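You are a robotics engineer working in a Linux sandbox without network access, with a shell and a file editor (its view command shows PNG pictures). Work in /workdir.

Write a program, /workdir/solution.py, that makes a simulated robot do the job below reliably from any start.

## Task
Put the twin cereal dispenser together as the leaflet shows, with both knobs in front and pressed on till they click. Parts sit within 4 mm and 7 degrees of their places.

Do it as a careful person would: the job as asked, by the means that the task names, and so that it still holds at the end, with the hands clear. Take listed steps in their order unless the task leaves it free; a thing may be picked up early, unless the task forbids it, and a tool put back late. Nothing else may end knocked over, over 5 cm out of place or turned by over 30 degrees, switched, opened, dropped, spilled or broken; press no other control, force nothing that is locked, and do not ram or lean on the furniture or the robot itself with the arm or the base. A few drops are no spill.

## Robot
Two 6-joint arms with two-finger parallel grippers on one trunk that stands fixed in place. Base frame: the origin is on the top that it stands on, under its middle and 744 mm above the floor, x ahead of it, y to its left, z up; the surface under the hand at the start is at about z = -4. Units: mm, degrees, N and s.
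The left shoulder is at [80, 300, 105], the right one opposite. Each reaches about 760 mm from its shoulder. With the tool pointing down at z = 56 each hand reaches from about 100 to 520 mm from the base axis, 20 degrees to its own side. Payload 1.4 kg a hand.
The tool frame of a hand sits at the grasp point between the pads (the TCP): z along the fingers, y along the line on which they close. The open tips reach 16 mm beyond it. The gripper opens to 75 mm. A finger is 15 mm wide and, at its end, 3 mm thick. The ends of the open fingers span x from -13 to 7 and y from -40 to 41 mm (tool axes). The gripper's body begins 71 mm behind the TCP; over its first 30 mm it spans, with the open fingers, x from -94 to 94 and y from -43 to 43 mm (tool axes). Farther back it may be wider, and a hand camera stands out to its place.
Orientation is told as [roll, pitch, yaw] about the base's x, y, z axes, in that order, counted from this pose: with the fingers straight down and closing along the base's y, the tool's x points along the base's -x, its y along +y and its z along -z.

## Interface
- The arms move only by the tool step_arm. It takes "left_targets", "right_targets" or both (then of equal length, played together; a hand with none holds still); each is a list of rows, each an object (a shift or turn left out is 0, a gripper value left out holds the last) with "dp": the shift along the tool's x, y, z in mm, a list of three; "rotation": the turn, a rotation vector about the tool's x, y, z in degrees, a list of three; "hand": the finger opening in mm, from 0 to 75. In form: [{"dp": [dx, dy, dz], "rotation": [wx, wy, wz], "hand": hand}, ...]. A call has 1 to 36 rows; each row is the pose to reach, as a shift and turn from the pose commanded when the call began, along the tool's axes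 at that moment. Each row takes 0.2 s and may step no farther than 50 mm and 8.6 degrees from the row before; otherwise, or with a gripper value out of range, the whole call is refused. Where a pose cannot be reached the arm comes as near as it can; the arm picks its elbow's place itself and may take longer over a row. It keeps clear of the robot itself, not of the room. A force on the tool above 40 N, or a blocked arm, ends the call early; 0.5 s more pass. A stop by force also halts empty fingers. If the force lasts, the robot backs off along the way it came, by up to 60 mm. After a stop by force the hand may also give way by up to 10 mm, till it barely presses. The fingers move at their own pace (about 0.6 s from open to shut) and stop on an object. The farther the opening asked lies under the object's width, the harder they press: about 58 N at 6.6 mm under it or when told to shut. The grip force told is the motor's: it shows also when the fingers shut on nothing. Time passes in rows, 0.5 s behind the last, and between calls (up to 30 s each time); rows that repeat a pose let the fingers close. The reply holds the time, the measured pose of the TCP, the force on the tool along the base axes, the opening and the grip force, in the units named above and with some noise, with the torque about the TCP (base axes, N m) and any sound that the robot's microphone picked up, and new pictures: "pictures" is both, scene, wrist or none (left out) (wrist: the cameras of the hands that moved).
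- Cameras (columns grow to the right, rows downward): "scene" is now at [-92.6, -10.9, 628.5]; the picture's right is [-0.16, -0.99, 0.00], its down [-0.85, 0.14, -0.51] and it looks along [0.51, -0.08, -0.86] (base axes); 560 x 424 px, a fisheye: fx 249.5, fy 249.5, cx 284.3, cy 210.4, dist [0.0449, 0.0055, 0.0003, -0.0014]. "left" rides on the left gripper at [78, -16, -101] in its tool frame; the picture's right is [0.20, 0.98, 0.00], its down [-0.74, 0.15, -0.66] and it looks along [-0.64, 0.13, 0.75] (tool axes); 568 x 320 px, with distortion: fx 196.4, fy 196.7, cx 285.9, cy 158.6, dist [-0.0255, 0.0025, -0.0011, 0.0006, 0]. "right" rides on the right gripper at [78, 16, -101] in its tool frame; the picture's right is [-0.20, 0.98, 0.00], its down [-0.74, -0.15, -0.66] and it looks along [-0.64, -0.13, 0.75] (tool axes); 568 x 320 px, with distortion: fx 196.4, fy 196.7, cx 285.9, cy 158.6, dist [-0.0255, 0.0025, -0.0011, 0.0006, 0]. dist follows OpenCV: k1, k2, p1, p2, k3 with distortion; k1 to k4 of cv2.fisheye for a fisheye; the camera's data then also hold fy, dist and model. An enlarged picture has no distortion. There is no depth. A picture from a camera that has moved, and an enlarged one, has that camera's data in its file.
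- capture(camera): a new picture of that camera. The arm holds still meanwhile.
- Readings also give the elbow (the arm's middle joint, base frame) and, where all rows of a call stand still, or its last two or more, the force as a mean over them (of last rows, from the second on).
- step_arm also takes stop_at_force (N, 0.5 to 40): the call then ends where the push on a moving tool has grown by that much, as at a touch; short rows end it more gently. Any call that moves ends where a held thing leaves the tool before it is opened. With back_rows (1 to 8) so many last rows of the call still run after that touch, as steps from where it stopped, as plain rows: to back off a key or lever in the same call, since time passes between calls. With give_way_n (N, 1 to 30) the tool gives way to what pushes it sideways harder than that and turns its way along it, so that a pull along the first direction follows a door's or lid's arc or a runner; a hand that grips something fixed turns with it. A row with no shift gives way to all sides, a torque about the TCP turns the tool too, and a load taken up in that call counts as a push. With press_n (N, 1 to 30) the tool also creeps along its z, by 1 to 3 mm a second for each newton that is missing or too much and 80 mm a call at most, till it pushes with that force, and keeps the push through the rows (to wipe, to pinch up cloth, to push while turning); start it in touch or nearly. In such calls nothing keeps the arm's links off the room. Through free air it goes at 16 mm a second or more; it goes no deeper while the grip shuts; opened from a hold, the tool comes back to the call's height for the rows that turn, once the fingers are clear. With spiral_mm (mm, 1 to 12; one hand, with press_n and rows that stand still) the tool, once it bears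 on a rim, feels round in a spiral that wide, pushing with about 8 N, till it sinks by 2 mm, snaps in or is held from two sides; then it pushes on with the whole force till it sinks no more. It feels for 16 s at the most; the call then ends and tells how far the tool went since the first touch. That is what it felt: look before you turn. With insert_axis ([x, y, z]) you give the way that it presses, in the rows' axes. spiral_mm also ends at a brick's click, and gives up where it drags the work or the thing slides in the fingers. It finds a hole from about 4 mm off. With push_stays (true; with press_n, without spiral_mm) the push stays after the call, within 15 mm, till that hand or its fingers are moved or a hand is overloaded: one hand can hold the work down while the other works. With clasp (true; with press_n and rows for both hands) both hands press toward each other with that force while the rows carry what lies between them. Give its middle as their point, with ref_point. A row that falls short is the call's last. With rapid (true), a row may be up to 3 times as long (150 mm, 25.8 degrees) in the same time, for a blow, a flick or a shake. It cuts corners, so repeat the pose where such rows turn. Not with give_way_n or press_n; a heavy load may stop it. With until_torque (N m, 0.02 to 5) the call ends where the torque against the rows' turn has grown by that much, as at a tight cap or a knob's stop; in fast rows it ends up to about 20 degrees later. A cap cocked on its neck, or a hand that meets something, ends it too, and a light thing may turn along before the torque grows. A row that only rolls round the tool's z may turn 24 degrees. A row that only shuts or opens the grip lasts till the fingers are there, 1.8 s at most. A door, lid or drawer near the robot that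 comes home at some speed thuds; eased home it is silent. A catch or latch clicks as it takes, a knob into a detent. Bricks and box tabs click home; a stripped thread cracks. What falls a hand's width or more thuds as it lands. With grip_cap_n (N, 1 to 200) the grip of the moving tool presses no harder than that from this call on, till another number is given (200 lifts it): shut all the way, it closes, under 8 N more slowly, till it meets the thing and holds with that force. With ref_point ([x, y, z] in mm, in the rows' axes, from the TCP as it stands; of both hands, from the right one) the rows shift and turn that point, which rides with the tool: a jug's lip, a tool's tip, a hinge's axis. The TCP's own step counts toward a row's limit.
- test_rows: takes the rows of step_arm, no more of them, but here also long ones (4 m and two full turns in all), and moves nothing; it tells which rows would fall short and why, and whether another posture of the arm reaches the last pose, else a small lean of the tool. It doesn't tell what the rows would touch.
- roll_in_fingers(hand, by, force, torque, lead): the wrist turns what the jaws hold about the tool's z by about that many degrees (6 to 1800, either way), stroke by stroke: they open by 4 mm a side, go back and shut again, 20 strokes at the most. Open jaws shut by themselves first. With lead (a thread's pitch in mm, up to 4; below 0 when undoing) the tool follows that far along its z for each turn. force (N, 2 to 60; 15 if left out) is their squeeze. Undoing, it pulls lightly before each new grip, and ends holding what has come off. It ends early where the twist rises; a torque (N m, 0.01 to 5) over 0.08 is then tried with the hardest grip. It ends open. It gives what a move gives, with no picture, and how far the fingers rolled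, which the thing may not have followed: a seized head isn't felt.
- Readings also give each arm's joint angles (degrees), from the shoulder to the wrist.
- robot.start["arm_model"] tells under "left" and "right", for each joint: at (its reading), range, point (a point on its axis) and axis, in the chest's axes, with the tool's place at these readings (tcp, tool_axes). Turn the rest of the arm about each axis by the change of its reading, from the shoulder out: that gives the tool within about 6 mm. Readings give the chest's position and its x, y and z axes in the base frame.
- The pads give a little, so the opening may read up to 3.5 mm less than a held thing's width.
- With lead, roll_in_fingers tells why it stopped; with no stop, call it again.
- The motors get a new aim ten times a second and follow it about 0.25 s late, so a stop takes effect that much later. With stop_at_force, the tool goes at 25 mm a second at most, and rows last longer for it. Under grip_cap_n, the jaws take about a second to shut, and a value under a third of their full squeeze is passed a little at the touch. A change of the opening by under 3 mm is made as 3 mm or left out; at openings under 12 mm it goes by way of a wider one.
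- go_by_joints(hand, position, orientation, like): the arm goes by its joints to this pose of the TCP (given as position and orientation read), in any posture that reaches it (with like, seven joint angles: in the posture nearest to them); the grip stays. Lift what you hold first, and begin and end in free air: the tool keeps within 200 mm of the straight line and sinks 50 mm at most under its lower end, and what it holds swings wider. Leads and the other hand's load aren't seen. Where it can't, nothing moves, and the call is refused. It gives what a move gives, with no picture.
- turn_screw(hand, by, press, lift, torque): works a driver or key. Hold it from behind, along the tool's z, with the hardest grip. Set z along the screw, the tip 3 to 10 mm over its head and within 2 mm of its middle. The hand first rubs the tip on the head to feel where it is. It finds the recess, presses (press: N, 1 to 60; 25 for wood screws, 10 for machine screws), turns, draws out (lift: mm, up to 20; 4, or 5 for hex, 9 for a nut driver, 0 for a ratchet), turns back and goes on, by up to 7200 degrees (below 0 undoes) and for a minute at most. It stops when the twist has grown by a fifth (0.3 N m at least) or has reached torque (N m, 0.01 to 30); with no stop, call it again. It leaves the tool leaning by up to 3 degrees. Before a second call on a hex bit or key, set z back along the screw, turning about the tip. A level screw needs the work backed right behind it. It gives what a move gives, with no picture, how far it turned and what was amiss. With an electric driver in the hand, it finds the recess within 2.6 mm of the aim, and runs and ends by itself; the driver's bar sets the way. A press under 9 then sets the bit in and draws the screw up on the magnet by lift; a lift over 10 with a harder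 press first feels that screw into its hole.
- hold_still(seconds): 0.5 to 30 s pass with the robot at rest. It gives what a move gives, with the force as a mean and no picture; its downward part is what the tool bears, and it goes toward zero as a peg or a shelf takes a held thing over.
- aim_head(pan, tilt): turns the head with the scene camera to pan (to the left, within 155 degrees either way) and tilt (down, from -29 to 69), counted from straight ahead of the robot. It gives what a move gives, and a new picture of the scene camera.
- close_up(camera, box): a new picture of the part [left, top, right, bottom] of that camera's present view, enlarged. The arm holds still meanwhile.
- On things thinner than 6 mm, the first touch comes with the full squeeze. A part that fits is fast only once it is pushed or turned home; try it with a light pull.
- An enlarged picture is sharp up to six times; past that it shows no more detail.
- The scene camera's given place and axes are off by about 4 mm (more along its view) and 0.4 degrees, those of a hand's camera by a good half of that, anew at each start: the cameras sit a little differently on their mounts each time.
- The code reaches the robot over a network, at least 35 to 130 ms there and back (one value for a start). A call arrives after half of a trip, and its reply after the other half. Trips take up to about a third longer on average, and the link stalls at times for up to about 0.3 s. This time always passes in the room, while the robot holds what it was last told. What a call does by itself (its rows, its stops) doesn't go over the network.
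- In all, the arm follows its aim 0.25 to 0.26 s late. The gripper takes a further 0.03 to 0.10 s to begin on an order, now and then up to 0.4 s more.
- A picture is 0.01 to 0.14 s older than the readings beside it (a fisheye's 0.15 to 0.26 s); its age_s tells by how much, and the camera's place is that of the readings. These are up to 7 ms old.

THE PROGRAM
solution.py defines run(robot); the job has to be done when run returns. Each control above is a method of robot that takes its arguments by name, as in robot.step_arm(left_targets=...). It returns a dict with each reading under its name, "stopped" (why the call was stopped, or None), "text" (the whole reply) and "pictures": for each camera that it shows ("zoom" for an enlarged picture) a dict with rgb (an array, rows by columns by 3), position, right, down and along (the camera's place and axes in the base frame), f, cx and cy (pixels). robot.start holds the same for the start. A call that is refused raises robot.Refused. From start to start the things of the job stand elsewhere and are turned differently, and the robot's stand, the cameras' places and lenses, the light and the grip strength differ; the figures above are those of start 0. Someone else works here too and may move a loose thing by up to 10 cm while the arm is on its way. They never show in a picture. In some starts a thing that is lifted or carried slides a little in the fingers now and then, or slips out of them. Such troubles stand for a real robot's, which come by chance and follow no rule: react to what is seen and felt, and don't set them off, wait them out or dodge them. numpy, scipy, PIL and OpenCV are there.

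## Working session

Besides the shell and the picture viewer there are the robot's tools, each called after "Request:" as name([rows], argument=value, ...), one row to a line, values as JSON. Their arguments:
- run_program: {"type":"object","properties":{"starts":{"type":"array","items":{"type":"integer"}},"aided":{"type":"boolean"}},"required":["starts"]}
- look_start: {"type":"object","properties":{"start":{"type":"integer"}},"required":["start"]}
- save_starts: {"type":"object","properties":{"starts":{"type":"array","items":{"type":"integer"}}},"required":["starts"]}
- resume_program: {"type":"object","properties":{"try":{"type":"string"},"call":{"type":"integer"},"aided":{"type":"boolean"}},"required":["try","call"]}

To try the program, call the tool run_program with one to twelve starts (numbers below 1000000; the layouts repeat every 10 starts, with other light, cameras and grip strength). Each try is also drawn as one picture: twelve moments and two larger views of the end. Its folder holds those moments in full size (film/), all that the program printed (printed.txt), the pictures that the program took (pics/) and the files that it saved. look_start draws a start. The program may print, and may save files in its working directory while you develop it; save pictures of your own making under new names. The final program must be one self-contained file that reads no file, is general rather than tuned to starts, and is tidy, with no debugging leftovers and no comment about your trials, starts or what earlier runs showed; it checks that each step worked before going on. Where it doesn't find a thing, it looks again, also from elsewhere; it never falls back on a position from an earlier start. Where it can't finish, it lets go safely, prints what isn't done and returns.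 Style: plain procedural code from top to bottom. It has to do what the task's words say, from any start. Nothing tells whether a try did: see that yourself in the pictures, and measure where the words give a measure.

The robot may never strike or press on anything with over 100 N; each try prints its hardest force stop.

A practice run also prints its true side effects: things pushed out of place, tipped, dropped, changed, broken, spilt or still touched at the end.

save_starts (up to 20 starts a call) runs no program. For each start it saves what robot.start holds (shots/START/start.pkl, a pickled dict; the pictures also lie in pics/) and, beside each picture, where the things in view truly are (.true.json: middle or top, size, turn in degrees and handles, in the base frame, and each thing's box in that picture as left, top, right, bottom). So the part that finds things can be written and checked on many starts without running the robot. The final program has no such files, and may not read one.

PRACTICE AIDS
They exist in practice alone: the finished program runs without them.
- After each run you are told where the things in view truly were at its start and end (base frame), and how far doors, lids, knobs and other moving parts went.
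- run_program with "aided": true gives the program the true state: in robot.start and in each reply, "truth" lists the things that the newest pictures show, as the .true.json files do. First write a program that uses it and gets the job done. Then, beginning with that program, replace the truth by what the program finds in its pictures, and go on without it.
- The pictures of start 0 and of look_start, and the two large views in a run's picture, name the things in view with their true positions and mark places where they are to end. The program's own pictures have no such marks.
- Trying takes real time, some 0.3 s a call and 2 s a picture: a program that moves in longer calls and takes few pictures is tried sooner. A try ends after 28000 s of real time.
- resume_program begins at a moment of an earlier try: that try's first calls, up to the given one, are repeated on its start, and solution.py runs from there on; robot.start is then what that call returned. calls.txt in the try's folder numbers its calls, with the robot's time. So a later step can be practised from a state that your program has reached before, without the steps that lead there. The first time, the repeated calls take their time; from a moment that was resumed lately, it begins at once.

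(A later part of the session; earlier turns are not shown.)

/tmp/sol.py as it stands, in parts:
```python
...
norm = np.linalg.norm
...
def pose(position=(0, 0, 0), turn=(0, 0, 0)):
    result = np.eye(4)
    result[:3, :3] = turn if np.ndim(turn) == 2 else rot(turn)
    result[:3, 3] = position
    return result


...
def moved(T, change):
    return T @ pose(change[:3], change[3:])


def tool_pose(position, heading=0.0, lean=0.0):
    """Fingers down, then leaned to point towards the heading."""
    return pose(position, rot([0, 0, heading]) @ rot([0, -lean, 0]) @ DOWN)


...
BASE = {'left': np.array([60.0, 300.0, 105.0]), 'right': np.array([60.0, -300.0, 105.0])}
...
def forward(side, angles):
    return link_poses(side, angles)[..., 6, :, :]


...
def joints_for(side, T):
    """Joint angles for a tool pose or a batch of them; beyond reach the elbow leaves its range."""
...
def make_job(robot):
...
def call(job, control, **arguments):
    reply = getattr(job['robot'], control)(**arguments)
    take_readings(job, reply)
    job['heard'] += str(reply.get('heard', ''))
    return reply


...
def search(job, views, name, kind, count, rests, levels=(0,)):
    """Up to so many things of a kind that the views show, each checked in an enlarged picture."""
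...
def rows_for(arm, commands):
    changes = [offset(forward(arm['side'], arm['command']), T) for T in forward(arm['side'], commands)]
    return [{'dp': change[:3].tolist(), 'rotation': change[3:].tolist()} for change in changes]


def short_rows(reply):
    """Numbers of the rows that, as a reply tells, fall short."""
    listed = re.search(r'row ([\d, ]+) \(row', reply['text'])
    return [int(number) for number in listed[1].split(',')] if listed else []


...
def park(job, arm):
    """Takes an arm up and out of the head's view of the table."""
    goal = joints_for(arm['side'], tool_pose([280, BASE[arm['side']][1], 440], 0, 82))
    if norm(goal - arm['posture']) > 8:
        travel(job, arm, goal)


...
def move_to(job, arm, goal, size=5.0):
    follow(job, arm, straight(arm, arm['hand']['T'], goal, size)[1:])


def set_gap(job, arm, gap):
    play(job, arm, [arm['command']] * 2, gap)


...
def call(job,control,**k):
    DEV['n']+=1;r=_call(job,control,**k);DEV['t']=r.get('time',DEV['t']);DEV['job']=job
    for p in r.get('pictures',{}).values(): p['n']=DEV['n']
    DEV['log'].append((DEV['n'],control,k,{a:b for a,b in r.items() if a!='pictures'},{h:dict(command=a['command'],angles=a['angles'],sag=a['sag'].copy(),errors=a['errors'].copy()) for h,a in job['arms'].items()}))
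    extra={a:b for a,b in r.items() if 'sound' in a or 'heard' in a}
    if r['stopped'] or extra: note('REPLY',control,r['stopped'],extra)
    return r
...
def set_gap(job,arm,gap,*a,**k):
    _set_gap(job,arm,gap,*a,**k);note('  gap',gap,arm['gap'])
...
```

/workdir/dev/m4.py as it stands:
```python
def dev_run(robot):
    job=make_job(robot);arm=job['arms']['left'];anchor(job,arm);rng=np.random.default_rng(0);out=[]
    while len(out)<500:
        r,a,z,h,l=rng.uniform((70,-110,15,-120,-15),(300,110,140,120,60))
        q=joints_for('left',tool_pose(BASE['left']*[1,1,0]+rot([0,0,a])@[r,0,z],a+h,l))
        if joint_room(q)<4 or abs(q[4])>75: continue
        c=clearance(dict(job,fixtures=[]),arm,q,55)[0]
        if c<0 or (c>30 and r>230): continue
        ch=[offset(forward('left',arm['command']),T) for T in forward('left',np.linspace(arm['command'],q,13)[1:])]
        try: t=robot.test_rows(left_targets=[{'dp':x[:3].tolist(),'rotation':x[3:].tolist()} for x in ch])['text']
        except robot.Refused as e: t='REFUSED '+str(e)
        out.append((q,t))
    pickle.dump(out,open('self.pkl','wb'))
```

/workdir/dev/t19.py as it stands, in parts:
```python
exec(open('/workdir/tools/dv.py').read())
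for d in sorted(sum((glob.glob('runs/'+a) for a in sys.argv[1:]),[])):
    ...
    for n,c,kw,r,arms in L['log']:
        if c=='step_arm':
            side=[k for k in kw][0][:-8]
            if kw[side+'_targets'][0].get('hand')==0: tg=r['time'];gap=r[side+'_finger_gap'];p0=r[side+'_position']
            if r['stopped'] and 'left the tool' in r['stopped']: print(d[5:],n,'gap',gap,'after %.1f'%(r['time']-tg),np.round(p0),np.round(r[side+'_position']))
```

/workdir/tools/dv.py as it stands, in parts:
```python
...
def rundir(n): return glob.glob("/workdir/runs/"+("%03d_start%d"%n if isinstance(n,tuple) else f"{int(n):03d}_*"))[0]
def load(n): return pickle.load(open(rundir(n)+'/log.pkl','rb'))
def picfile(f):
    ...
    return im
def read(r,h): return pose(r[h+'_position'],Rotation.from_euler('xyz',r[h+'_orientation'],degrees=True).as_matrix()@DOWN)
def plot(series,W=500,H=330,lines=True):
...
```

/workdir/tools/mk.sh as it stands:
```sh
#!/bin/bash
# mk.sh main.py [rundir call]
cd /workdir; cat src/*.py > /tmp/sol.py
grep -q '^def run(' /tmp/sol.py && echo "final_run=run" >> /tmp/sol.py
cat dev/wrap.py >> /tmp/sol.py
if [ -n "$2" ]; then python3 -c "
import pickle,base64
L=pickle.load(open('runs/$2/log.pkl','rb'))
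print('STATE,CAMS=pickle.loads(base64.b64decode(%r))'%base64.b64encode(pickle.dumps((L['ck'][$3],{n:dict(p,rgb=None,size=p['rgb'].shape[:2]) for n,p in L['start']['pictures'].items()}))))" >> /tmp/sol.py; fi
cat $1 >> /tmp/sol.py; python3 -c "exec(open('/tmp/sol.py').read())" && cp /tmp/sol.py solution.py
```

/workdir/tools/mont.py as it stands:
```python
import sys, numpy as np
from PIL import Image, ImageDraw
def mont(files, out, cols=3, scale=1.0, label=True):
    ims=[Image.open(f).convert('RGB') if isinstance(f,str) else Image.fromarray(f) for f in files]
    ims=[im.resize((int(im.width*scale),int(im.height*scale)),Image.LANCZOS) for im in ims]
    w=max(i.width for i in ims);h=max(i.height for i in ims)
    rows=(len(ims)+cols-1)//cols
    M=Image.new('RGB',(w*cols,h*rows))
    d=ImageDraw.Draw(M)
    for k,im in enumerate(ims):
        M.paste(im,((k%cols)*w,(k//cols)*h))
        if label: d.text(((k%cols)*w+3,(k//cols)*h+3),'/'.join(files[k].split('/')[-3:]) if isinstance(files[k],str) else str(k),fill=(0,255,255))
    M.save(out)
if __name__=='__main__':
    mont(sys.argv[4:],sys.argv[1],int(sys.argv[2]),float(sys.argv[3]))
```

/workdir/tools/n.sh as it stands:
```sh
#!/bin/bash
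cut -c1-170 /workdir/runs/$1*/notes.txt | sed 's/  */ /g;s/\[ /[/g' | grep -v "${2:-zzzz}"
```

```bash
cd /workdir && cat dev/wrap.py | cut -c1-220; cat > /tmp/q.py <<'E'
exec(open('/workdir/tools/dv.py').read())
for s in (121,129,135):
    L=load((21,s))
    for e in L['log']:
        n,c,kw,r=e[:4]
        if c=='step_arm' and short_rows(r):
            side='left' if 'left_targets' in kw else 'right'
            t=r['text']; i=t.find('row ')
            print(s,n,side,len(kw[side+'_targets']),short_rows(r),r[side+'_position'],[l for l in t.split('\n') if '(row' in l][0][:260])
E
python3 /tmp/q.py | cut -c1-330 | head -40
```

```text
# ======== DEV
import pickle,time,traceback,base64,os
np.set_printoptions(precision=2,suppress=True,linewidth=200)
DEV=dict(n=0,t=0,log=[],notes=[],fits=[],ck={},truth=None)
def note(*a):
    DEV['notes'].append('%d %.0fs '%(DEV['n'],DEV['t'])+' '.join('%.2f'%x if isinstance(x,float) else str(x) for x in a))
_call=call
def call(job,control,**k):
    DEV['n']+=1;r=_call(job,control,**k);DEV['t']=r.get('time',DEV['t']);DEV['job']=job
    for p in r.get('pictures',{}).values(): p['n']=DEV['n']
    DEV['log'].append((DEV['n'],control,k,{a:b for a,b in r.items() if a!='pictures'},{h:dict(command=a['command'],angles=a['angles'],sag=a['sag'].copy(),errors=a['errors'].copy()) for h,a in job['arms'].items()}))
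    extra={a:b for a,b in r.items() if 'sound' in a or 'heard' in a}
    if r['stopped'] or extra: note('REPLY',control,r['stopped'],extra)
    return r
def snap(job):
    ev=everything(job);ix=lambda f:next((i for i,g in enumerate(ev) if g is f),None)
    return dict(things=[{**{k:v for k,v in t.items() if k not in('shape','view','parent','seat')},'parent':ix(t['parent'])} for t in job['things']],
        arms={h:{k:(ix(v) if k=='load' else np.copy(v) if isinstance(v,np.ndarray) else v) for k,v in a.items() if k not in('hand','fingers','links')} for h,a in job['arms'].items()},
        cams={n:v['camera']['T'] for n,v in job['cameras'].items()},fix=[(f['T'],f['shape']['bodies']) for f in job['fixtures']])
def restore(job,s):
    job['things']=[dict(t,shape=SHAPES[t['kind']]) for t in s['things']];ev=everything(job)
    for t in job['things']: t['parent']=None if t['parent'] is None else ev[t['parent']]
    job['stand']=next((t for t in job['things'] if t['kind']=='stand'),job['stand'])
    for h,a in job['arms'].items():
        a.update({k:np.copy(v) if isinstance(v,np.ndarray) else v for k,v in s['arms'][h].items()});a['load']=None if a['load'] is None else ev[a['load']];place_arm(a)
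    for n,T in s['cams'].items(): job['cameras'][n]['camera']['T']=T
    job['fixtures']=[make_frame(T,None,make_shape(b,200)) for T,b in s['fix']]
def checkpoint(job,name): DEV['ck'][DEV['n']]=snap(job);note('CHECKPOINT',name)
def packview(job,v):
    return dict({k:v[k] for k in('f','fy','cx','cy','dist','model','n') if k in v},cam=next(n for n,c in job['cameras'].items() if c['camera'] is v['camera']),jpg=cv2.imencode('.jpg',np.asarray(v['rgb']),[1,96])[1])
_measure=measure
def measure(job,views,subjects,*a,**k):
    s0=snap(job);H={h:x['hand']['T'] for h,x in job['arms'].items()};T0=subjects[0][0]['T']
    ok=_measure(job,views,subjects,*a,**k)
    DEV['fits'].append(dict(n=DEV['n'],views=[packview(job,v) for v in views],before=s0,after=snap(job),subjects=[(next((i for i,t in enumerate(job['things']) if t is f),None),sp) for f,sp in subjects],ok=ok))
    note('  measure',subjects[0][0]['kind'],ok,float(DEV['found'][0]),'d',offset(T0,subjects[0][0]['T']).round(1),*[(h[0]+str(offset(H[h],x['hand']['T']).round(1))) for h,x in job['arms'].items() if x['hand']['T'] is not
    return ok
_fit=fit
def fit(views,frames,free,*a,**k):
    T0=free[0][0]['T'];r=_fit(views,frames,free,*a,**k);DEV['found']=r[0]
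    if free[0][0]['shape'] is None: note('  camfit',r[0],offset(T0,free[0][0]['T']))
    return r
_best_fit=best_fit
def best_fit(job,view,thing,*a):
    r=_best_fit(job,view,thing,*a)
    if view.get('n')==DEV['n']: note('  best_fit',thing['kind'],float(r),thing['T'][:3,3].round(),round(bearing(thing['T'][:,0])),thing['T'][2,:3].round())
    return r
_glide=glide
def glide(job,arm,start,goal,tol):
    n=DEV['n'];_glide(job,arm,start,goal,tol);note('  glide',DEV['n']-n,(arm['hand']['T']-goal)[:3,3],'sag',arm['sag'])
_set_gap=set_gap
def set_gap(job,arm,gap,*a,**k):
    _set_gap(job,arm,gap,*a,**k);note('  gap',gap,arm['gap'])
def vs_truth(job):
    for t in job['robot'].start.get('truth',[])[:11]:
        n=t['name'].split()[-1];G=pose(t['centre'][:2]+[RESTS[n][0][2,3]],[0,0,t['yaw']+90])@pose([9.4 if n=='wheel' else 0,0,0])
        e=min((offset(G,where(x)) for x in job['things'] if x['kind']==n),key=lambda e:norm(e[:3]),default=None)
        if e is None or norm(e[:3])>14 or abs(wrapped(e[5],period(n,RESTS[n][0])))>6: note('WRONG',n,t['centre'],e)
def run(robot):
    t0=time.time()
    try: dev_run(robot)
    except Exception: note('EXC',traceback.format_exc()[-900:])
    finally:
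        note('real %.0f cpu %.0f'%(time.time()-t0,time.process_time()))
        open('notes.txt','w').write('\n'.join(DEV['notes'])+'\n')
        pickle.dump(dict(start=DEV.get('start',robot.start),**{k:DEV[k] for k in('log','fits','ck')}),open('log.pkl','wb'))
        print('\n'.join(l for l in DEV['notes'] if any(w in l for w in('EXC','WRONG')))[-700:])
import types
def resume(robot):
    st=robot.start;robot_=types.SimpleNamespace(start=dict(st,pictures={n:dict(p,rgb=np.zeros(p['size']+(3,),np.uint8)) for n,p in CAMS.items()}))
    DEV['start']=robot_.start;job=make_job(robot_);job['robot']=robot;restore(job,STATE);take_readings(job,st);return job
121 468 left 15 [14] [130.3, 430.6, 28.3] left hand out of reach, approached as far as the arm can: row 14 (row 14: the arm would meet the robot's body; short by 4.0 mm and 0.0 degrees)
121 470 left 14 [14] [131.4, 428.5, 29.1] left hand out of reach, approached as far as the arm can: row 14 (row 14: the arm would meet the robot's body; short by 5.0 mm and 0.0 degrees)
121 472 left 7 [1] [131.5, 428.5, 29.1] left hand out of reach, approached as far as the arm can: row 1 (row 1: the arm would meet the robot's body; short by 4.0 mm and 1.0 degrees)
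121 474 left 30 [2] [136.0, 429.5, 24.9] left hand out of reach, approached as far as the arm can: row 2 (row 2: the arm would meet the robot's body; short by 5.0 mm and 0.0 degrees)
121 475 left 29 [24] [203.1, 388.9, 242.7] left hand out of reach, approached as far as the arm can: row 24 (row 24: joint 4 at its end (1 is at the shoulder); short by 8.0 mm and 2.0 degrees)
129 387 left 11 [3] [165.9, 526.2, 48.0] left hand out of reach, approached as far as the arm can: row 3 (row 3: the arm would meet the robot's body; short by 3.0 mm and 1.0 degrees)
129 388 left 13 [10] [163.2, 518.0, 51.7] left hand out of reach, approached as far as the arm can: row 10 (row 10: the arm would meet the robot's body; short by 3.0 mm and 0.0 degrees)
129 389 left 13 [13] [163.5, 513.7, 51.9] left hand out of reach, approached as far as the arm can: row 13 (row 13: the arm would meet the robot's body; short by 6.0 mm and 0.0 degrees)
129 391 left 7 [1] [163.5, 513.7, 51.9] left hand out of reach, approached as far as the arm can: row 1 (row 1: the arm would meet the robot's body; short by 7.0 mm and 1.0 degrees)
129 393 left 27 [1] [163.5, 513.7, 51.8] left hand out of reach, approached as far as the arm can: row 1 (row 1: the arm would meet the robot's body; short by 5.0 mm and 1.0 degrees)
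129 478 right 8 [6] [246.5, -190.2, 54.7] right hand out of reach, approached as far as the arm can: row 6 (row 6: the arm would meet the robot's body; short by 4.0 mm and 0.0 degrees)
129 479 right 11 [10] [243.3, -193.7, 53.1] right hand out of reach, approached as far as the arm can: row 10 (row 10: the arm would meet the robot's body; short by 4.0 mm and 0.0 degrees)
129 480 right 11 [11] [241.5, -194.2, 50.9] right hand out of reach, approached as far as the arm can: row 11 (row 11: the arm would meet the robot's body; short by 4.0 mm and 0.0 degrees)
129 482 right 7 [1] [241.5, -194.2, 50.9] right hand out of reach, approached as far as the arm can: row 1 (row 1: the arm would meet the robot's body; short by 4.0 mm and 1.0 degrees)
129 484 right 17 [1] [241.5, -194.2, 50.9] right hand out of reach, approached as far as the arm can: row 1 (row 1: the arm would meet the robot's body; short by 6.0 mm and 0.0 degrees)
135 464 right 10 [3] [257.0, -248.6, 45.1] right hand out of reach, approached as far as the arm can: row 3 (row 3: the arm would meet the robot's body; short by 4.0 mm and 1.0 degrees)
135 465 right 12 [6] [252.0, -248.9, 59.3] right hand out of reach, approached as far as the arm can: row 6 (row 6: the arm would meet the robot's body; short by 5.0 mm and 0.0 degrees)
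135 466 right 12 [11] [248.4, -249.9, 63.1] right hand out of reach, approached as far as the arm can: row 11 (row 11: the arm would meet the robot's body; short by 6.0 mm and 0.0 degrees)
135 467 right 12 [11] [244.1, -250.7, 66.9] right hand out of reach, approached as far as the arm can: row 11 (row 11: the arm would meet the robot's body; short by 6.0 mm and 0.0 degrees)
135 468 right 12 [10] [240.9, -253.8, 71.7] right hand out of reach, approached as far as the arm can: row 10 (row 10: the arm would meet the robot's body; short by 5.0 mm and 0.0 degrees)
135 469 right 12 [12] [237.6, -252.4, 71.6] right hand out of reach, approached as far as the arm can: row 12 (row 12: the arm would meet the robot's body; short by 5.0 mm and 0.0 degrees)
135 471 right 8 [1] [237.6, -252.4, 71.6] right hand out of reach, approached as far as the arm can: row 1 (row 1: the arm would meet the robot's body; short by 10.0 mm and 1.0 degrees)
135 473 right 21 [1] [237.6, -252.4, 71.6] right hand out of reach, approached as far as the arm can: row 1 (row 1: the arm would meet the robot's body; short by 8.0 mm and 1.0 degrees)
```

```bash
cd /workdir && cat > /tmp/q.py <<'E'
exec(open('/workdir/tools/dv.py').read())
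for s,a,b in ((135,440,478),(129,380,396)):
    L=load((21,s));t0=0
    for e in L['log']:
        n,c,kw,r,arms=e
        t=r.get('time',t0)
        if a<=n<=b and c in('step_arm','test_rows','go_by_joints'):
            side=kw.get('hand') or ('left' if 'left_targets' in kw else 'right')
            if c=='go_by_joints': print(n,c);continue
            rows=kw[side+'_targets']
            T=moved(forward(side,arms[side]['command']),np.r_[rows[-1]['dp'],rows[-1]['rotation']])
            print(s,n,c[:4],side[0],len(rows),short_rows(r),'dt %.1f'%(t-t0),'cmd',T[:3,3].round(),joints_for(side,T).round(),'at',r.get(side+'_position'))
        t0=t
E
python3 /tmp/q.py | sed 's/\.00//g;s/  */ /g' | cut -c1-200 | head -60
```

```text
135 442 step r 1 [] dt 2.1 cmd [ 411 33 163] [ 47 28 64 57 18 27] at [409.9, 31.2, 157.6]
135 443 step r 2 [] dt 1.2 cmd [ 411 33 163] [ 47 28 64 57 18 27] at [410.1, 31.5, 158.9]
135 444 step r 10 [] dt 2.6 cmd [ 387 26 211] [ 49 25 58 66 19 29] at [389.3, 26.8, 202.4]
135 448 step r 17 [] dt 6.2 cmd [ 397 -168 357] [24 -7 73 58 9 13] at [397.6, -164.9, 354.9]
135 449 step r 16 [] dt 3.9 cmd [ 282 -303 439] [ -2 -40 88 50 -2 -3] at [281.3, -301.7, 438.5]
135 450 step l 28 [] dt 6.3 cmd [ 278 295 450] [ 0 -40 86 50 1 -4] at [280.8, 293.1, 449.4]
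135 458 test r 32 [] dt 0.0 cmd [ 265 -248 43] [ 15 -25 143 37 2 3] at None
135 459 step r 21 [] dt 6.3 cmd [ 256 -249 61] [ 16 -27 140 44 2 4] at [257.0, -249.7, 64.4]
135 462 step r 10 [] dt 3.3 cmd [ 256 -247 43] [ 16 -26 144 39 2 2] at [256.5, -246.9, 46.5]
135 464 step r 10 [3] dt 1.4 cmd [ 260 -248 18] [ 16 -23 148 32 2 3] at [257.0, -248.6, 45.1]
135 465 step r 12 [6] dt 1.9 cmd [ 255 -249 8] [ 16 -22 149 30 2 3] at [252.0, -248.9, 59.3]
135 466 step r 12 [11] dt 2.7 cmd [ 253 -251 3] [ 15 -21 150 30 2 2] at [248.4, -249.9, 63.1]
135 467 step r 12 [11] dt 2.8 cmd [ 250 -252 -2] [ 15 -20 151 29 1 1] at [244.1, -250.7, 66.9]
135 468 step r 12 [10] dt 2.7 cmd [ 248 -254 -8] [ 14 -19 152 28 1 1] at [240.9, -253.8, 71.7]
135 469 step r 12 [12] dt 3.0 cmd [ 245 -254 -13] [ 14 -19 152 27 1 1] at [237.6, -252.4, 71.6]
135 470 step r 2 [] dt 1.0 cmd [ 238 -252 72] [ 17 -29 138 51 3 4] at [237.6, -252.4, 71.6]
135 471 step r 8 [1] dt 0.8 cmd [ 234 -255 77] [ 16 -27 136 54 2 2] at [237.6, -252.4, 71.6]
135 473 step r 21 [1] dt 0.8 cmd [ 317 -308 414] [ -3 -36 91 47 -3 -5] at [237.6, -252.4, 71.6]
474 go_by_joints
129 380 test l 32 [] dt 0.0 cmd [ 291 242 142] [-25 -40 136 40 -21 -22] at None
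129 381 step l 21 [] dt 6.1 cmd [ 308 432 290] [ 34 -38 114 39 13 13] at [306.9, 430.2, 292.6]
129 382 step l 21 [] dt 4.8 cmd [ 163 523 61] [ 78 -31 149 25 28 33] at [162.5, 522.8, 64.1]
129 385 step l 10 [] dt 3.2 cmd [ 167 527 46] [ 77 -29 152 19 27 33] at [167.7, 527.7, 48.6]
129 387 step l 11 [3] dt 1.4 cmd [ 173 529 24] [ 76 -26 156 10 26 30] at [165.9, 526.2, 48.0]
129 388 step l 13 [10] dt 2.6 cmd [ 174 523 13] [ 74 -24 158 8 24 28] at [163.2, 518.0, 51.7]
129 389 step l 13 [13] dt 3.1 cmd [ 175 518 7] [ 74 -24 159 7 24 28] at [163.5, 513.7, 51.9]
129 390 step l 2 [] dt 1.0 cmd [ 164 514 52] [ 77 -32 151 25 26 31] at [163.5, 513.7, 51.9]
129 391 step l 7 [1] dt 0.8 cmd [ 160 507 72] [ 77 -34 147 33 26 32] at [163.5, 513.7, 51.9]
129 393 step l 27 [1] dt 0.8 cmd [ 299 434 295] [ 35 -41 116 37 12 12] at [163.5, 513.7, 51.8]
129 394 step l 26 [] dt 5.8 cmd [ 289 293 445] [ -4 -39 87 49 -4 -4] at [247.3, 436.2, 214.8]
395 go_by_joints
```

```bash
cd /workdir && cat > /tmp/q.py <<'E'
exec(open('/workdir/tools/dv.py').read())
for s,ns in ((135,(458,464)),(129,(379,380,387))):
    L=load((21,s));t0=0
    for e in L['log']:
        n,c,kw,r,arms=e
        if n in ns: print(s,n,c,{k:(v if k!='text' else v[:900]) for k,v in r.items() if k in('text','stopped')},list(r)[:30] if c=='test_rows' else '')
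import collections
C=collections.Counter()
for d in sorted(glob.glob('runs/02*')+glob.glob('runs/019*')):
    try: L=pickle.load(open(d+'/log.pkl','rb'))
    except Exception: continue
    for n,c,kw,r,arms in L['log']:
        if c=='test_rows': C[re.sub(r'(N, )+','',re.sub(r'-?[\d.]+','N',r['text']))[:400]]+=1
for k,v in C.most_common(8): print(v,k)
E
python3 /tmp/q.py | cut -c1-1100
```

```text
135 458 test_rows {'stopped': None, 'text': 'every row is in reach'} ['stopped', 'text', 'every row is in reach', 'truth']
135 464 step_arm {'stopped': None, 'text': "time: 605.6\nleft_position: [280.8, 293.2, 449.4]\nleft_orientation: [-36.6, -82.3, 35.9]\nleft_wrist_force: [-0.1, -0.3, -1.5]\nleft_wrist_torque: [0.02, -0.03, 0.0]\nleft_finger_gap: 75.1\nleft_grip_force: 0.1\nleft_joint angles: [0.6, -40.1, 0.0, 86.6, 49.6, 89.6, 4.6]\nleft_elbow: [-90.0, 302.1, 307.0]\nright_position: [257.0, -248.6, 45.1]\nright_orientation: [-1.6, -24.0, 13.2]\nright_wrist_force: [-0.6, -0.2, 0.5]\nright_wrist_torque: [0.01, 0.02, -0.02]\nright_finger_gap: 55.4\nright_grip_force: 0.0\nright_joint angles: [16.3, -26.7, 0.0, 143.8, 39.0, 92.8, 2.9]\nright_elbow: [-35.2, -327.9, 341.0]\nright hand out of reach, approached as far as the arm can: row 3 (row 3: the arm would meet the robot's body; short by 4.0 mm and 1.0 degrees)\nright joints allow a turn about the tool's z of: [120.0, 0.0]\nchest position: [-0.2, 0.1, 105.2]\nchest axes: [[1.0, 0.0, 0.0], [0.0, 1.0, 0.0], [0.0, 0.0, 1.0]"} 
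129 379 test_rows {'stopped': None, 'text': 'every row is in reach'} ['stopped', 'text', 'every row is in reach', 'truth']
129 380 test_rows {'stopped': None, 'text': 'every row is in reach'} ['stopped', 'text', 'every row is in reach', 'truth']
129 387 step_arm {'stopped': None, 'text': "time: 508.5\nleft_position: [165.9, 526.2, 48.0]\nleft_orientation: [2.5, -45.7, 34.4]\nleft_wrist_force: [0.2, 0.2, 0.5]\nleft_wrist_torque: [0.02, 0.08, 0.01]\nleft_finger_gap: 55.5\nleft_grip_force: 0.0\nleft_joint angles: [-77.7, -29.6, 0.0, 152.1, 19.2, 62.7, -32.6]\nleft_elbow: [36.0, 191.9, 334.0]\nleft hand out of reach, approached as far as the arm can: row 3 (row 3: the arm would meet the robot's body; short by 3.0 mm and 1.0 degrees)\nright_position: [273.2, -300.1, 452.2]\nright_orientation: [41.1, -82.8, -40.6]\nright_wrist_force: [-0.5, 0.1, -0.5]\nright_wrist_torque: [-0.04, -0.02, -0.01]\nright_finger_gap: 75.0\nright_grip_force: 0.0\nright_joint angles: [-6.2, -41.1, 0.0, 86.4, 50.2, 83.2, 4.1]\nright_elbow: [-92.9, -283.0, 304.2]\nleft joints allow a turn about the tool's z of: [90.0, 0.0]\nchest position: [0.1, 0.1, 104.9]\nchest axes: [[1.0, 0.0, 0.0], [0.0, 1.0, 0.0], [0.0, 0.0, 1.0]]\nh"} 
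3774 every row is in reach
615 left hand would fall short: row N (row N: the arm would meet the robot's body; short by N mm and N degrees; another posture of the arm reaches the last pose)
373 right hand would fall short: row N (row N: the arm would meet the robot's body; short by N mm and N degrees; another posture of the arm reaches the last pose)
300 left hand would fall short: row N (row N: the arm would meet the robot's body; short by N mm and N degrees; no clear posture reaches the last pose from here; it does with the tool turned by [N] degrees about the base axes)
246 right hand would fall short: row N (row N: the arm would meet the robot's body; short by N mm and N degrees; no clear posture reaches the last pose from here; it does with the tool turned by [N] degrees about the base axes)
89 left hand would fall short: row N (row N: the arm would meet the robot's body; short by N mm and N degrees; no clear posture reaches the last pose from here)
84 left hand would fall short: row N (row N: the arm would meet the other arm; short by N mm and N degrees; no clear posture reaches the last pose from here; it does with the tool turned by [N] degrees about the base axes)
79 right hand would fall short: row N (row N: the arm would meet the other arm; short by N mm and N degrees; another posture of the arm reaches the last pose)
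```

```bash
cd /workdir && cat > /tmp/q.py <<'E'
exec(open('/workdir/tools/dv.py').read())
import collections
C=collections.Counter();S=collections.Counter();D=[]
for d in sorted(glob.glob('runs/02*')+glob.glob('runs/01[4-9]*')):
    try: L=pickle.load(open(d+'/log.pkl','rb'))
    except Exception: continue
    t0=0;gap={'left':75,'right':75}
    for n,c,kw,r,arms in L['log']:
        side='left' if 'left_targets' in kw else 'right'
        if c=='test_rows':
            m=re.search(r"body; short by ([\d.]+)",r['text'])
            if m: C[min(30,float(m[1]))]+=1
            rows=kw[side+'_targets'];sr=short_rows(r)
            if not sr or m:
                for i,row in enumerate(rows):
                    if i>=8: D.append((0,side=='left',gap[side],i+1 in sr,*joints_for(side,moved(forward(side,arms[side]['command']),np.r_[row['dp'],row['rotation']]))))
        if c=='step_arm' and short_rows(r):
            rows=kw[side+'_targets'];sr=short_rows(r)
            why=re.search(r'\(row \d+: (.*?);',r['text'])[1]
            if 'body' not in why: print(d,n,len(rows),sr,why,'dt %.1f'%(r['time']-t0))
            else: D.append((1,side=='left',gap[side],1,*arms[side]['angles']))
        t0=r.get('time',t0)
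        for h in gap: gap[h]=r.get(h+'_finger_gap',gap[h])
print(sorted(C.items()))
np.save('/tmp/D.npy',np.array(D,float));print(len(D))
E
python3 /tmp/q.py | cut -c1-600|tail -30
```

```text
runs/021_start121 475 29 [24] joint 4 at its end (1 is at the shoulder) dt 5.4
[(1.0, 1), (2.0, 1), (3.0, 253), (4.0, 407), (5.0, 436), (6.0, 359), (7.0, 248), (8.0, 199), (9.0, 179), (10.0, 140), (11.0, 101), (12.0, 156), (13.0, 171), (14.0, 386), (15.0, 437), (16.0, 246), (17.0, 524), (18.0, 297), (19.0, 461), (20.0, 87), (21.0, 418), (22.0, 231), (23.0, 305), (24.0, 39), (25.0, 41), (26.0, 32), (27.0, 318), (28.0, 26), (29.0, 28), (30, 561)]
300516
```

```bash
cd /workdir && cat > /tmp/q.py <<'E'
exec(open('/workdir/tools/dv.py').read())
D=np.load('/tmp/D.npy');T=D[D[:,0]==0];S=D[D[:,0]==1]
print(np.unique(T[:,2].round(-1),return_counts=True))
seen=[]
for s in S:
    if any(norm(s[4:]-o)<8 for o in seen): continue
    seen.append(s[4:]);side='left' if s[1] else 'right'
    print(side,s[2],s[4:].round(),forward(side,s[4:])[:3,3].round())
    for lab in (0,1):
        U=T[(T[:,1]==s[1])&(T[:,3]==lab)];d=norm((U[:,4:]-s[4:])*[.5,1,1,.7,.4,.3],axis=1);k=d.argmin()
        print('   ',lab,round(d[k],1),U[k,2],U[k,4:].round(),forward(side,U[k,4:])[:3,3].round())
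E
python3 /tmp/q.py | sed 's/\.00//g;s/  */ /g'| cut -c1-200|tail -60
```

```text
(array([ 0, 10, 20, 40, 50, 60, 70, 80]), array([ 1710, 10902, 846, 35446, 91808, 39790, 48810, 71150]))
left 55.5 [ 84 -27 150 56 34 79] [ 131 430 22]
 0 1.9 55.4 [ 83 -26 149 55 31 79] [ 125 431 18]
 1 4.0 36.4 [ 83 -25 153 53 34 78] [ 134 420 8]
left 41.4 [-82 35 73 44 4 10] [ 128 -193 69]
 0 2.4 74.7 [-79 34 73 42 7 11] [ 145 -201 80]
 1 1.2 49.8 [-83 36 73 45 4 10] [ 117 -191 63]
right 75.0 [ 31 -19 137 72 -8 37] [ 123 -205 67]
 0 4.5 75.0 [ 30 -21 135 72 -8 49] [ 134 -194 75]
 1 1.2 75.0 [ 31 -18 138 71 -9 38] [ 120 -203 64]
left 50.8 [-22 -34 146 35 3 6] [ 260 217 63]
 0 4.5 55.1 [-29 -33 147 32 3 3] [ 252 187 60]
 1 4.8 55.1 [-29 -37 145 37 3 4] [ 244 192 74]
right 42.8 [-21 -49 155 25 -9 -6] [ 275 -359 75]
 0 0.5 15.8 [-21 -49 156 25 -9 -5] [ 274 -360 74]
 1 2.9 15.8 [-22 -49 154 29 -9 -5] [ 267 -360 74]
right 42.8 [-20 -40 149 32 -7 -6] [ 272 -361 72]
 0 1.6 15.8 [-20 -40 149 30 -7 -4] [ 277 -360 75]
 1 1.2 75.1 [-22 -39 148 33 -8 -7] [ 269 -363 70]
left 42.1 [ 11 -9 134 59 -1 5] [ 212 336 38]
 0 0.7 70.0 [ 12 -9 133 59 -1 6] [ 214 339 40]
 1 2.6 70.0 [ 13 -11 135 58 -1 5] [ 210 340 38]
left 55.3 [ 91 -25 149 60 40 87] [ 130 431 28]
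 0 1.4 37.4 [ 92 -25 149 59 43 88] [ 137 433 30]
 1 2.7 50.9 [ 90 -24 150 57 39 88] [ 131 433 20]
left 55.5 [ 78 -30 152 19 27 33] [ 166 526 48]
 0 2.1 37.4 [ 76 -29 151 20 26 30] [ 173 529 54]
 1 6.2 37.5 [ 71 -30 155 25 21 32] [ 163 488 18]
right 54.9 [ 33 -46 157 25 7 12] [ 246 -190 55]
 0 1.2 75.0 [ 33 -47 156 25 7 12] [ 251 -191 62]
 1 1.8 54.9 [ 35 -47 158 25 9 13] [ 245 -191 53]
right 55.4 [ 16 -27 144 39 3 3] [ 257 -249 45]
 0 2.1 37.4 [ 16 -28 143 41 2 4] [ 256 -248 52]
 1 1.5 55.4 [ 17 -26 145 39 3 3] [ 250 -249 37]
right 55.4 [ 17 -28 140 46 4 4] [ 248 -250 63]
 0 1.1 37.4 [ 17 -29 140 45 2 4] [ 254 -246 67]
 1 2.9 55.4 [ 17 -26 141 45 3 3] [ 245 -250 52]
```

```bash
cd /workdir && cat > dev/m_gap.py <<'E'
def dev_run(robot):
    job=make_job(robot);arm=job['arms']['right']
    move_to(job, arm, tool_pose(arm['hand']['T'][:3, 3] + [0, 0, 110], 0, 30), 15)
    park(job,arm)
    P=[[16,-27,144,39,3,3],[33,-46,157,25,7,12],[-78,-30,152,19,-27,-33],[-84,-27,150,56,-34,-79],[-11,-9,134,59,1,-5],[-21,-49,155,25,-9,-6],[31,-19,137,72,-8,37]]
    for gap,rowgap in ((75,None),(75,40),(65,None),(55,None),(46,None),(38,None),(25,None),(15,None),(3,None)):
        set_gap(job,arm,gap);out=[]
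        for p in P:
            T=forward('right',np.array(p,float));u=T[:3,3]-BASE['right'];u[2]=0;u/=norm(u)
            ds=np.arange(30,-40,-2.5)[:28]
            goals=joints_for('right',np.array([pose(d*u)@T for d in ds]))
            rows=rows_for(arm,np.vstack([np.linspace(arm['command'], goals[0], 9)[1:], goals]))
            if rowgap: rows[0]['hand']=rowgap
            sr=short_rows(call(job,'test_rows',right_targets=rows))
            out.append(ds[max(0,sr[0]-9)] if sr else -99)
        print(gap,rowgap,arm['gap'],np.array(out))
E
tools/mk.sh dev/m_gap.py
```

```text
(no output)
```

Request:
run_program(starts=[0], aided=true)

```text
start 0: the program ran to its end; ended at 25 s after 75 calls; force stops 0; side effects: none; picture: runs/022_start0/film.png
truly, at the start (base frame, mm): dispenser stand middle [381.0, 75.0, 53.0], turned -99.0 degrees; dispenser chute middle [241.0, 307.0, 27.0], turned -138.0 degrees; paddle wheel middle [259.0, 401.0, 17.0], turned -76.0 degrees; cereal hopper middle [442.0, 312.0, 71.0], turned -94.0 degrees; hopper lid middle [459.0, 490.0, 13.0], turned -101.0 degrees; dispenser chute middle [140.0, 16.0, 27.0], turned -61.0 degrees; paddle wheel middle [222.0, -106.0, 17.0], turned -116.0 degrees; cereal hopper middle [389.0, -148.0, 71.0], turned -110.0 degrees; hopper lid middle [394.0, -343.0, 13.0], turned -85.0 degrees; dispenser knob middle [306.0, 492.0, 13.0], turned -114.0 degrees; dispenser knob middle [233.0, -220.0, 13.0], turned -130.0 degrees; oatmeal box middle [639.0, -340.0, 81.0], turned -102.0 degrees; oatmeal box middle [609.0, -487.0, 81.0], turned -102.0 degrees; cereal dispenser leaflet middle [694.0, 391.0, 129.0], turned -100.0 degrees
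truly, at the end (base frame, mm): dispenser stand middle [381.0, 75.0, 53.0], turned -99.0 degrees; dispenser chute middle [241.0, 307.0, 27.0], turned -138.0 degrees; paddle wheel middle [259.0, 401.0, 17.0], turned -76.0 degrees; cereal hopper middle [442.0, 312.0, 71.0], turned -94.0 degrees; hopper lid middle [459.0, 490.0, 13.0], turned -101.0 degrees; dispenser chute middle [140.0, 16.0, 27.0], turned -61.0 degrees; paddle wheel middle [222.0, -106.0, 17.0], turned -116.0 degrees; cereal hopper middle [389.0, -148.0, 71.0], turned -110.0 degrees; hopper lid middle [394.0, -343.0, 13.0], turned -85.0 degrees; dispenser knob middle [306.0, 492.0, 13.0], turned -114.0 degrees; dispenser knob middle [233.0, -220.0, 13.0], turned -130.0 degrees; cereal dispenser leaflet middle [694.0, 391.0, 129.0], turned -100.0 degrees
75 None 74.9 [ -5.  -17.5 -10.   -7.5  -2.5  -7.5  -7.5]
75 40 74.9 [ -5.  -17.5 -10.   -7.5  -2.5  -7.5  -7.5]
65 None 65.0 [ -5.  -17.5 -10.   -7.5  -2.5  -7.5 -10. ]
55 None 55.1 [ -5.  -17.5 -10.  -10.   -2.5  -7.5 -12.5]
46 None 46.0 [ -5.  -17.5 -10.  -10.   -2.5  -7.5 -12.5]
38 None 38.0 [ -5.  -17.5 -10.  -12.5  -2.5  -7.5 -12.5]
25 None 25.1 [ -5.  -17.5 -10.  -12.5  -2.5  -7.5 -15. ]
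15 None 14.8 [ -5.  -17.5 -10.  -15.   -2.5  -7.5 -15. ]
3 None 4.2 [ -5.  -17.5 -10.  -17.5  -2.5  -7.5 -17.5]
```

```bash
cd /workdir && cat dev/t19.py; python3 dev/t19.py 'runs/01*' 'runs/02*' 2>&1 | cut -c1-200 | tail -40; cat dev/t16.py dev/t17.py | cut -c1-240
```

```text
exec(open('/workdir/tools/dv.py').read())
for d in sorted(sum((glob.glob('runs/'+a) for a in sys.argv[1:]),[])):
    try: L=pickle.load(open(d+'/log.pkl','rb'))
    except Exception: continue
    tg=0
    for n,c,kw,r,arms in L['log']:
        if c=='step_arm':
            side=[k for k in kw][0][:-8]
            if kw[side+'_targets'][0].get('hand')==0: tg=r['time'];gap=r[side+'_finger_gap'];p0=r[side+'_position']
            if r['stopped'] and 'left the tool' in r['stopped']: print(d[5:],n,'gap',gap,'after %.1f'%(r['time']-tg),np.round(p0),np.round(r[side+'_position']))
exec(open('/workdir/tools/dv.py').read())
out=[]
for d in sorted(glob.glob('/workdir/runs/01[6-7]*')):
    try: L=pickle.load(open(d+'/log.pkl','rb'))
    except Exception: continue
    log={e[0]:e for e in L['log']};ns=[n for n,c,*_ in L['log'] if c=='close_up']
    Z=sorted(glob.glob(d+'/pics/*zoom.png'),key=lambda f:int(f.split('/')[-1].split('_')[0]));m=dict(zip(ns,Z))
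    snaps=sorted([(n,s) for n,s in L['ck'].items()]+[(f['n'],f['before']) for f in L['fits']],key=lambda x:x[0]);first=min(L['ck'],default=10**6)
    lines=[l for l in open(d+'/notes.txt') if 'best_fit' in l];seen=set()
    cnt={};ALL=list({str(t['centre']):t for e in L['log'] for t in (e[3].get('truth') or [])}.values())+L['start']['truth']
    for l in lines: cnt[l.split()[0]]=cnt.get(l.split()[0],0)+1
    for l in lines:
        n=int(l.split()[0]);kind=l.split()[3];v=[float(x) for x in re.findall(r'-?\d+\.?\d*',l[l.index(kind):])]
        if n not in m or cnt[str(n)]>1 or log[n][2]['camera']!='scene' or len(v)<8: continue
        key=(kind,round(v[1]/4),round(v[2]/4),v[3],tuple(v[5:]))
        if key in seen: continue
        seen.add(key)
        s=[s for k,s in snaps if k<=n and k>=first];s=s[-1] if s else [s for k,s in snaps if k>n][0] if any(k>n for k,_ in snaps) else None
        if s is None: continue
        tr=[t for t in ALL if t['name'].endswith(kind)]
        out.append(dict(run=d[-12:],n=n,kind=kind,v=v,file=m[n],snap=s,early=n<first,truth=[t['centre'] for t in tr],reply={k:x for k,x in log[n][3].items() if k!='truth'}))
pickle.dump((L['start'],out),open('/workdir/dev/cands.pkl','wb'))
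import collections;print(collections.Counter(o['kind'] for o in out))
exec(open('/workdir/tools/dv.py').read())
st,C=pickle.load(open('/workdir/dev/cands.pkl','rb'));job=mkjob(dict(start=st))
def setup(c):
    s=dict(c['snap'],fix=[]);restore(job,s);take_readings(job,c['reply']);p=picfile(c['file']);v=c['v'];kind=c['kind']
    cam=job['cameras']['scene']['camera'];view=make_view(p,cam)
    rest=min(RESTS[kind],key=lambda r:norm(r[2,:3]-v[5:8]));h=v[4]-bearing(rest[:,0]) if abs(v[5])<.5 else 0
    T=pose(turn=[0,0,h])@rest;T[:3,3]=v[1:4]
    if kind=='stand': T[2,3]=0
    th=make_thing(kind,T)
    job['things']=[t for t in job['things'] if not(t['kind']==kind and not is_assembled(job,t)) and not(kind==t['kind']=='stand')]
    lab=min([norm(np.array(t[:2])-middle(th)[:2]) for t in c['truth']],default=99)
    return view,th,lab
def detail(view,th,blockers):
    P,px,nm,ol=visible_edges(view,th,blockers)
    if len(P)<4: return nm,ol,np.zeros((len(P),5)),np.zeros((len(P),5))
    scale=view['f']/apply(inv(where(view['camera'])),P)[:,2:];unit=np.hypot(.5,.3*scale)
    pl,s=edges_nearby(view,px,nm,int(max(5,4*unit.mean())))
    g=np.geomspace(1e-5,3,500);return nm,ol,np.interp(s,.7*g*g/(g*g+.012**2)+.3*g/(g+.06),g),pl/unit
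if __name__=='__main__':
    R=[]
    for i,c in enumerate(C):
        view,th,lab=setup(c);T=th['T'];k=c['kind']
        sh=best_fit(job,view,th,[T@pose(turn=[a,0,0]) for a in((0,20,40) if k=='knob' and abs(c['v'][5])>.5 else (0,))],4,6)
        R.append(dict(i=i,kind=k,lab=lab,share=sh,old=c['v'][0],T=th['T'],d=detail(view,th,everything(job)),all=len(visible_edges(view,th)[0]),scale=view['f']/norm(middle(th)-where(view['camera'])[:3,3])))
    pickle.dump(R,open('/workdir/dev/cands2.pkl','wb'))
```

```bash
cd /workdir && python3 dev/t19.py '01*' '02*' 2>&1 | sed 's/\.00//g;s/  */ /g'| cut -c1-200 | tail -40; ls runs | awk -F_ '{print $1}' | uniq -c | tr '\n' ' '; tools/n.sh 021_start110 'glide\|camfit\|measure\|gap\|line_up\|press\|watching' | awk '$1>330' | grep -v 'best_fit \(hopper\|lid\|stand\|chute\|wheel\)' | head -90
```

```text
012_start2 142 gap 57.4 after 5.7 [ 243 177 46] [ 239 130 217]
015_start3 65 gap 57.4 after 2.0 [ 217 257 43] [ 218 256 77]
015_start3 862 gap 37.1 after 349.5 [ 317 368 17] [ 271 194 191]
015_start3 1439 gap 2.8 after 6.0 [401 -87 137] [457 -37 270]
016_start104 500 gap 37.0 after 8.2 [ 213 -274 16] [260 -87 102]
016_start104 714 gap 2.9 after 3.6 [ 491 -218 129] [ 467 -216 196]
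016_start104 790 gap 24.5 after 8.0 [ 472 501 16] [ 481 415 393]
017_start110 466 gap 37.0 after 5.0 [ 214 -237 33] [ 210 -209 126]
021_start110 83 gap 57.4 after 4.4 [ 240 311 49] [ 274 287 154]
021_start110 2090 gap 37.0 after 8.4 [ 209 -232 36] [ 262 11 152]
021_start110 2730 gap 37.0 after 9.0 [ 288 509 19] [ 334 450 278]
      1 002       1 003       1 004       1 005       3 006       1 007       1 008       1 009       1 010       1 011       3 012       6 013       1 014       3 015       6 016       8 017       1 018       1 019       1 020       7 021       1 022 685 151s plan chute left -25.95 145.00 [326. 329.] [224. 186. 62.]
710 345s CHECKPOINT chute
720 358s best_fit knob 0.60 [305. 493. 17.] -24 [0. 0. 1.]
721 358s best_fit knob 0.44 [236. -221. 17.] -40 [0. 0. 1.]
1392 358s plan chute left -21.19 130.00 [222. 186.] [231. 259. 28.]
1412 557s CHECKPOINT chute
1422 566s best_fit knob 0.60 [305. 493. 17.] -24 [0. 0. 1.]
1423 566s best_fit knob 0.44 [236. -221. 17.] -40 [0. 0. 1.]
1747 566s plan chute right -1.81 37.50 [235. 256.] [237. 261. 28.]
1766 659s CHECKPOINT chute
1776 672s best_fit knob 0.60 [305. 493. 17.] -24 [0. 0. 1.]
1777 672s best_fit knob 0.44 [236. -221. 17.] -40 [0. 0. 1.]
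1842 672s plan chute left 5.52 57.50 [243. 262.] [229. 107. 0.]
1862 730s CHECKPOINT chute
1872 738s best_fit knob 0.60 [305. 493. 17.] -24 [0. 0. 1.]
1873 738s best_fit knob 0.44 [236. -221. 17.] -40 [0. 0. 1.]
1876 738s plan chute left 13.04 25.00 [232. 103.] [385. 141. 95.]
1905 795s CHECKPOINT lined
1906 800s down chute [0.45 0.29 0.66 -0.27 -0.69 -0.06] [-0.4 -0.3 3.6]
1909 800s short 0.46
1915 805s seated chute [-0.1 0.28 0.3 -0.12 0.35 -0.1 ] 0.67 0.61
1915 805s CHECKPOINT chute
1926 823s best_fit knob 0.60 [305. 493. 17.] -24 [0. 0. 1.]
1927 823s best_fit knob 0.45 [236. -221. 17.] -40 [0. 0. 1.]
1929 823s plan chute left 12.43 25.00 [142. 16.] [366. 14. 95.]
1956 873s CHECKPOINT lined
1957 878s down chute [-0.18 0.28 1.1 -0.46 -0.65 0.06] [-0.7 -0.7 2.6]
1960 878s short 1.26
1966 884s seated chute [-0.55 0.02 0.68 -0.28 0.32 -0.04] 0.59 0.54
1966 884s CHECKPOINT wheel
1976 899s best_fit knob 0.60 [305. 493. 17.] -24 [0. 0. 1.]
1977 899s best_fit knob 0.45 [236. -221. 17.] -40 [0. 0. 1.]
1979 899s plan wheel left 12.91 25.00 [233. -109.] [366. 14. 140.]
2005 945s CHECKPOINT lined
2006 952s down wheel [0.69 0.34 0.26 -0.43 -0.73 -0.15] [0.5 -1. 2. ]
2009 952s short 0.53
2015 958s seated wheel [1.44 0.72 0.09 -11.77 -0.2 -0.06] 0.58 0.52
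2015 958s CHECKPOINT wheel
2024 974s best_fit knob 0.60 [305. 493. 17.] -24 [0. 0. 1.]
2025 974s best_fit knob 0.45 [236. -221. 17.] -40 [0. 0. 1.]
2027 974s plan wheel left 13.56 25.00 [267. 404.] [385. 142. 140.]
2056 1026s CHECKPOINT lined
2057 1033s down wheel [0.83 -0.39 -0.38 -0.34 -0.49 0.18] [2. -0.2 3. ]
2060 1033s short 0.39
2066 1039s seated wheel [0.89 0.55 0.13 -11.31 0.12 -0.39] 0.64 0.58
2066 1039s CHECKPOINT knob
2074 1055s best_fit knob 0.60 [305. 493. 17.] -24 [0. 0. 1.]
2075 1055s best_fit knob 0.45 [236. -221. 17.] -40 [0. 0. 1.]
2078 1055s plan knob left 12.46 45.00 [236. -221.] [321. 21. 141.]
2093 1090s CHECKPOINT knob
2101 1101s best_fit knob 0.60 [305. 493. 17.] -24 [0. 0. 1.]
2105 1101s best_fit knob 0.29 [47. 610. 17.] 170 [0. 0. 1.]
2105 1101s best_fit knob 0.24 [83. 197. 17.] -89 [0. 0. 1.]
2105 1101s best_fit knob 0.31 [44. 595. 17.] 170 [0. 0. 1.]
2105 1101s best_fit knob 0.16 [425. 240. 17.] -3 [0. 0. 1.]
2105 1101s best_fit knob 0.16 [55. 661. 17.] 0 [0. 0. 1.]
2105 1101s best_fit knob 0.35 [448. 484. 29.] 133 [0. 0. 1.]
2105 1101s best_fit knob 0.33 [329. 196. 29.] -102 [0. 0. 1.]
2105 1101s best_fit knob 0.26 [351. 195. 130.] -94 [0. 0. 1.]
2105 1101s best_fit knob 0.16 [382. 203. 130.] 117 [0. 0. 1.]
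2105 1101s best_fit knob 0.14 [58. 652. 12.] 46 [-1. -0. 0.]
2105 1101s best_fit knob 0.16 [54. 619. 12.] -9 [-1. 0. 0.]
2105 1101s best_fit knob 0.14 [50. 597. 12.] -1 [-1. 0. 0.]
2105 1101s best_fit knob 0.16 [274. 295. 12.] -1 [-1. -0. 0.]
2105 1101s best_fit knob 0.22 [319. 491. 12.] 16 [-1. 0. 0.]
2105 1101s best_fit knob 0.25 [457. 486. 24.] 13 [-1. -0. 0.]
2105 1101s best_fit knob 0.26 [324. 201. 24.] -5 [-1. -0. 0.]
2105 1101s best_fit knob 0.20 [362. 198. 125.] -3 [-1. 0. 0.]
2105 1101s best_fit knob 0.16 [52. 610. 12.] -10 [1. -0. 0.]
2105 1101s best_fit knob 0.15 [50. 595. 12.] 0 [1. -0. 0.]
2105 1101s best_fit knob 0.14 [63. 652. 12.] 1 [1. 0. 0.]
2105 1101s best_fit knob 0.22 [318. 490. 12.] 16 [1. 0. 0.]
2105 1101s best_fit knob 0.13 [121. 265. 12.] 30 [1. -0. 0.]
2105 1101s best_fit knob 0.26 [462. 490. 24.] 13 [1. 0. 0.]
2105 1101s best_fit knob 0.20 [322. 200. 24.] -6 [1. 0. 0.]
2105 1101s best_fit knob 0.19 [360. 197. 125.] -3 [1. 0. 0.]
2106 1101s best_fit knob 0.31 [345. -24. 130.] 83 [0. 0. 1.]
2107 1101s best_fit knob 0.36 [389. -39. 130.] -98 [0. 0. 1.]
2108 1101s best_fit knob 0.40 [296. -35. 29.] -98 [0. 0. 1.]
2109 1101s best_fit knob 0.29 [47. 610. 17.] 169 [0. 0. 1.]
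2110 1101s best_fit knob 0.24 [330. 194. 29.] 81 [0. 0. 1.]
2111 1101s best_fit knob 0.29 [44. 595. 17.] 169 [0. 0. 1.]
2112 1101s best_fit knob 0.26 [358. 186. 130.] -70 [0. 0. 1.]
2113 1101s best_fit knob 0.29 [440. -82. 17.] -102 [0. 0. 1.]
2196 1101s plan knob right 4.86 5.00 [296. -35.] [182. 1. 17.]
2202 1170s SETBACK a knob is not where it was
2203 1173s CHECKPOINT knob
2210 1186s best_fit knob 0.60 [305. 493. 17.] -24 [0. 0. 1.]
2214 1186s best_fit knob 0.29 [46. 607. 17.] 170 [0. 0. 1.]
2214 1186s best_fit knob 0.24 [83. 197. 17.] -89 [0. 0. 1.]
```

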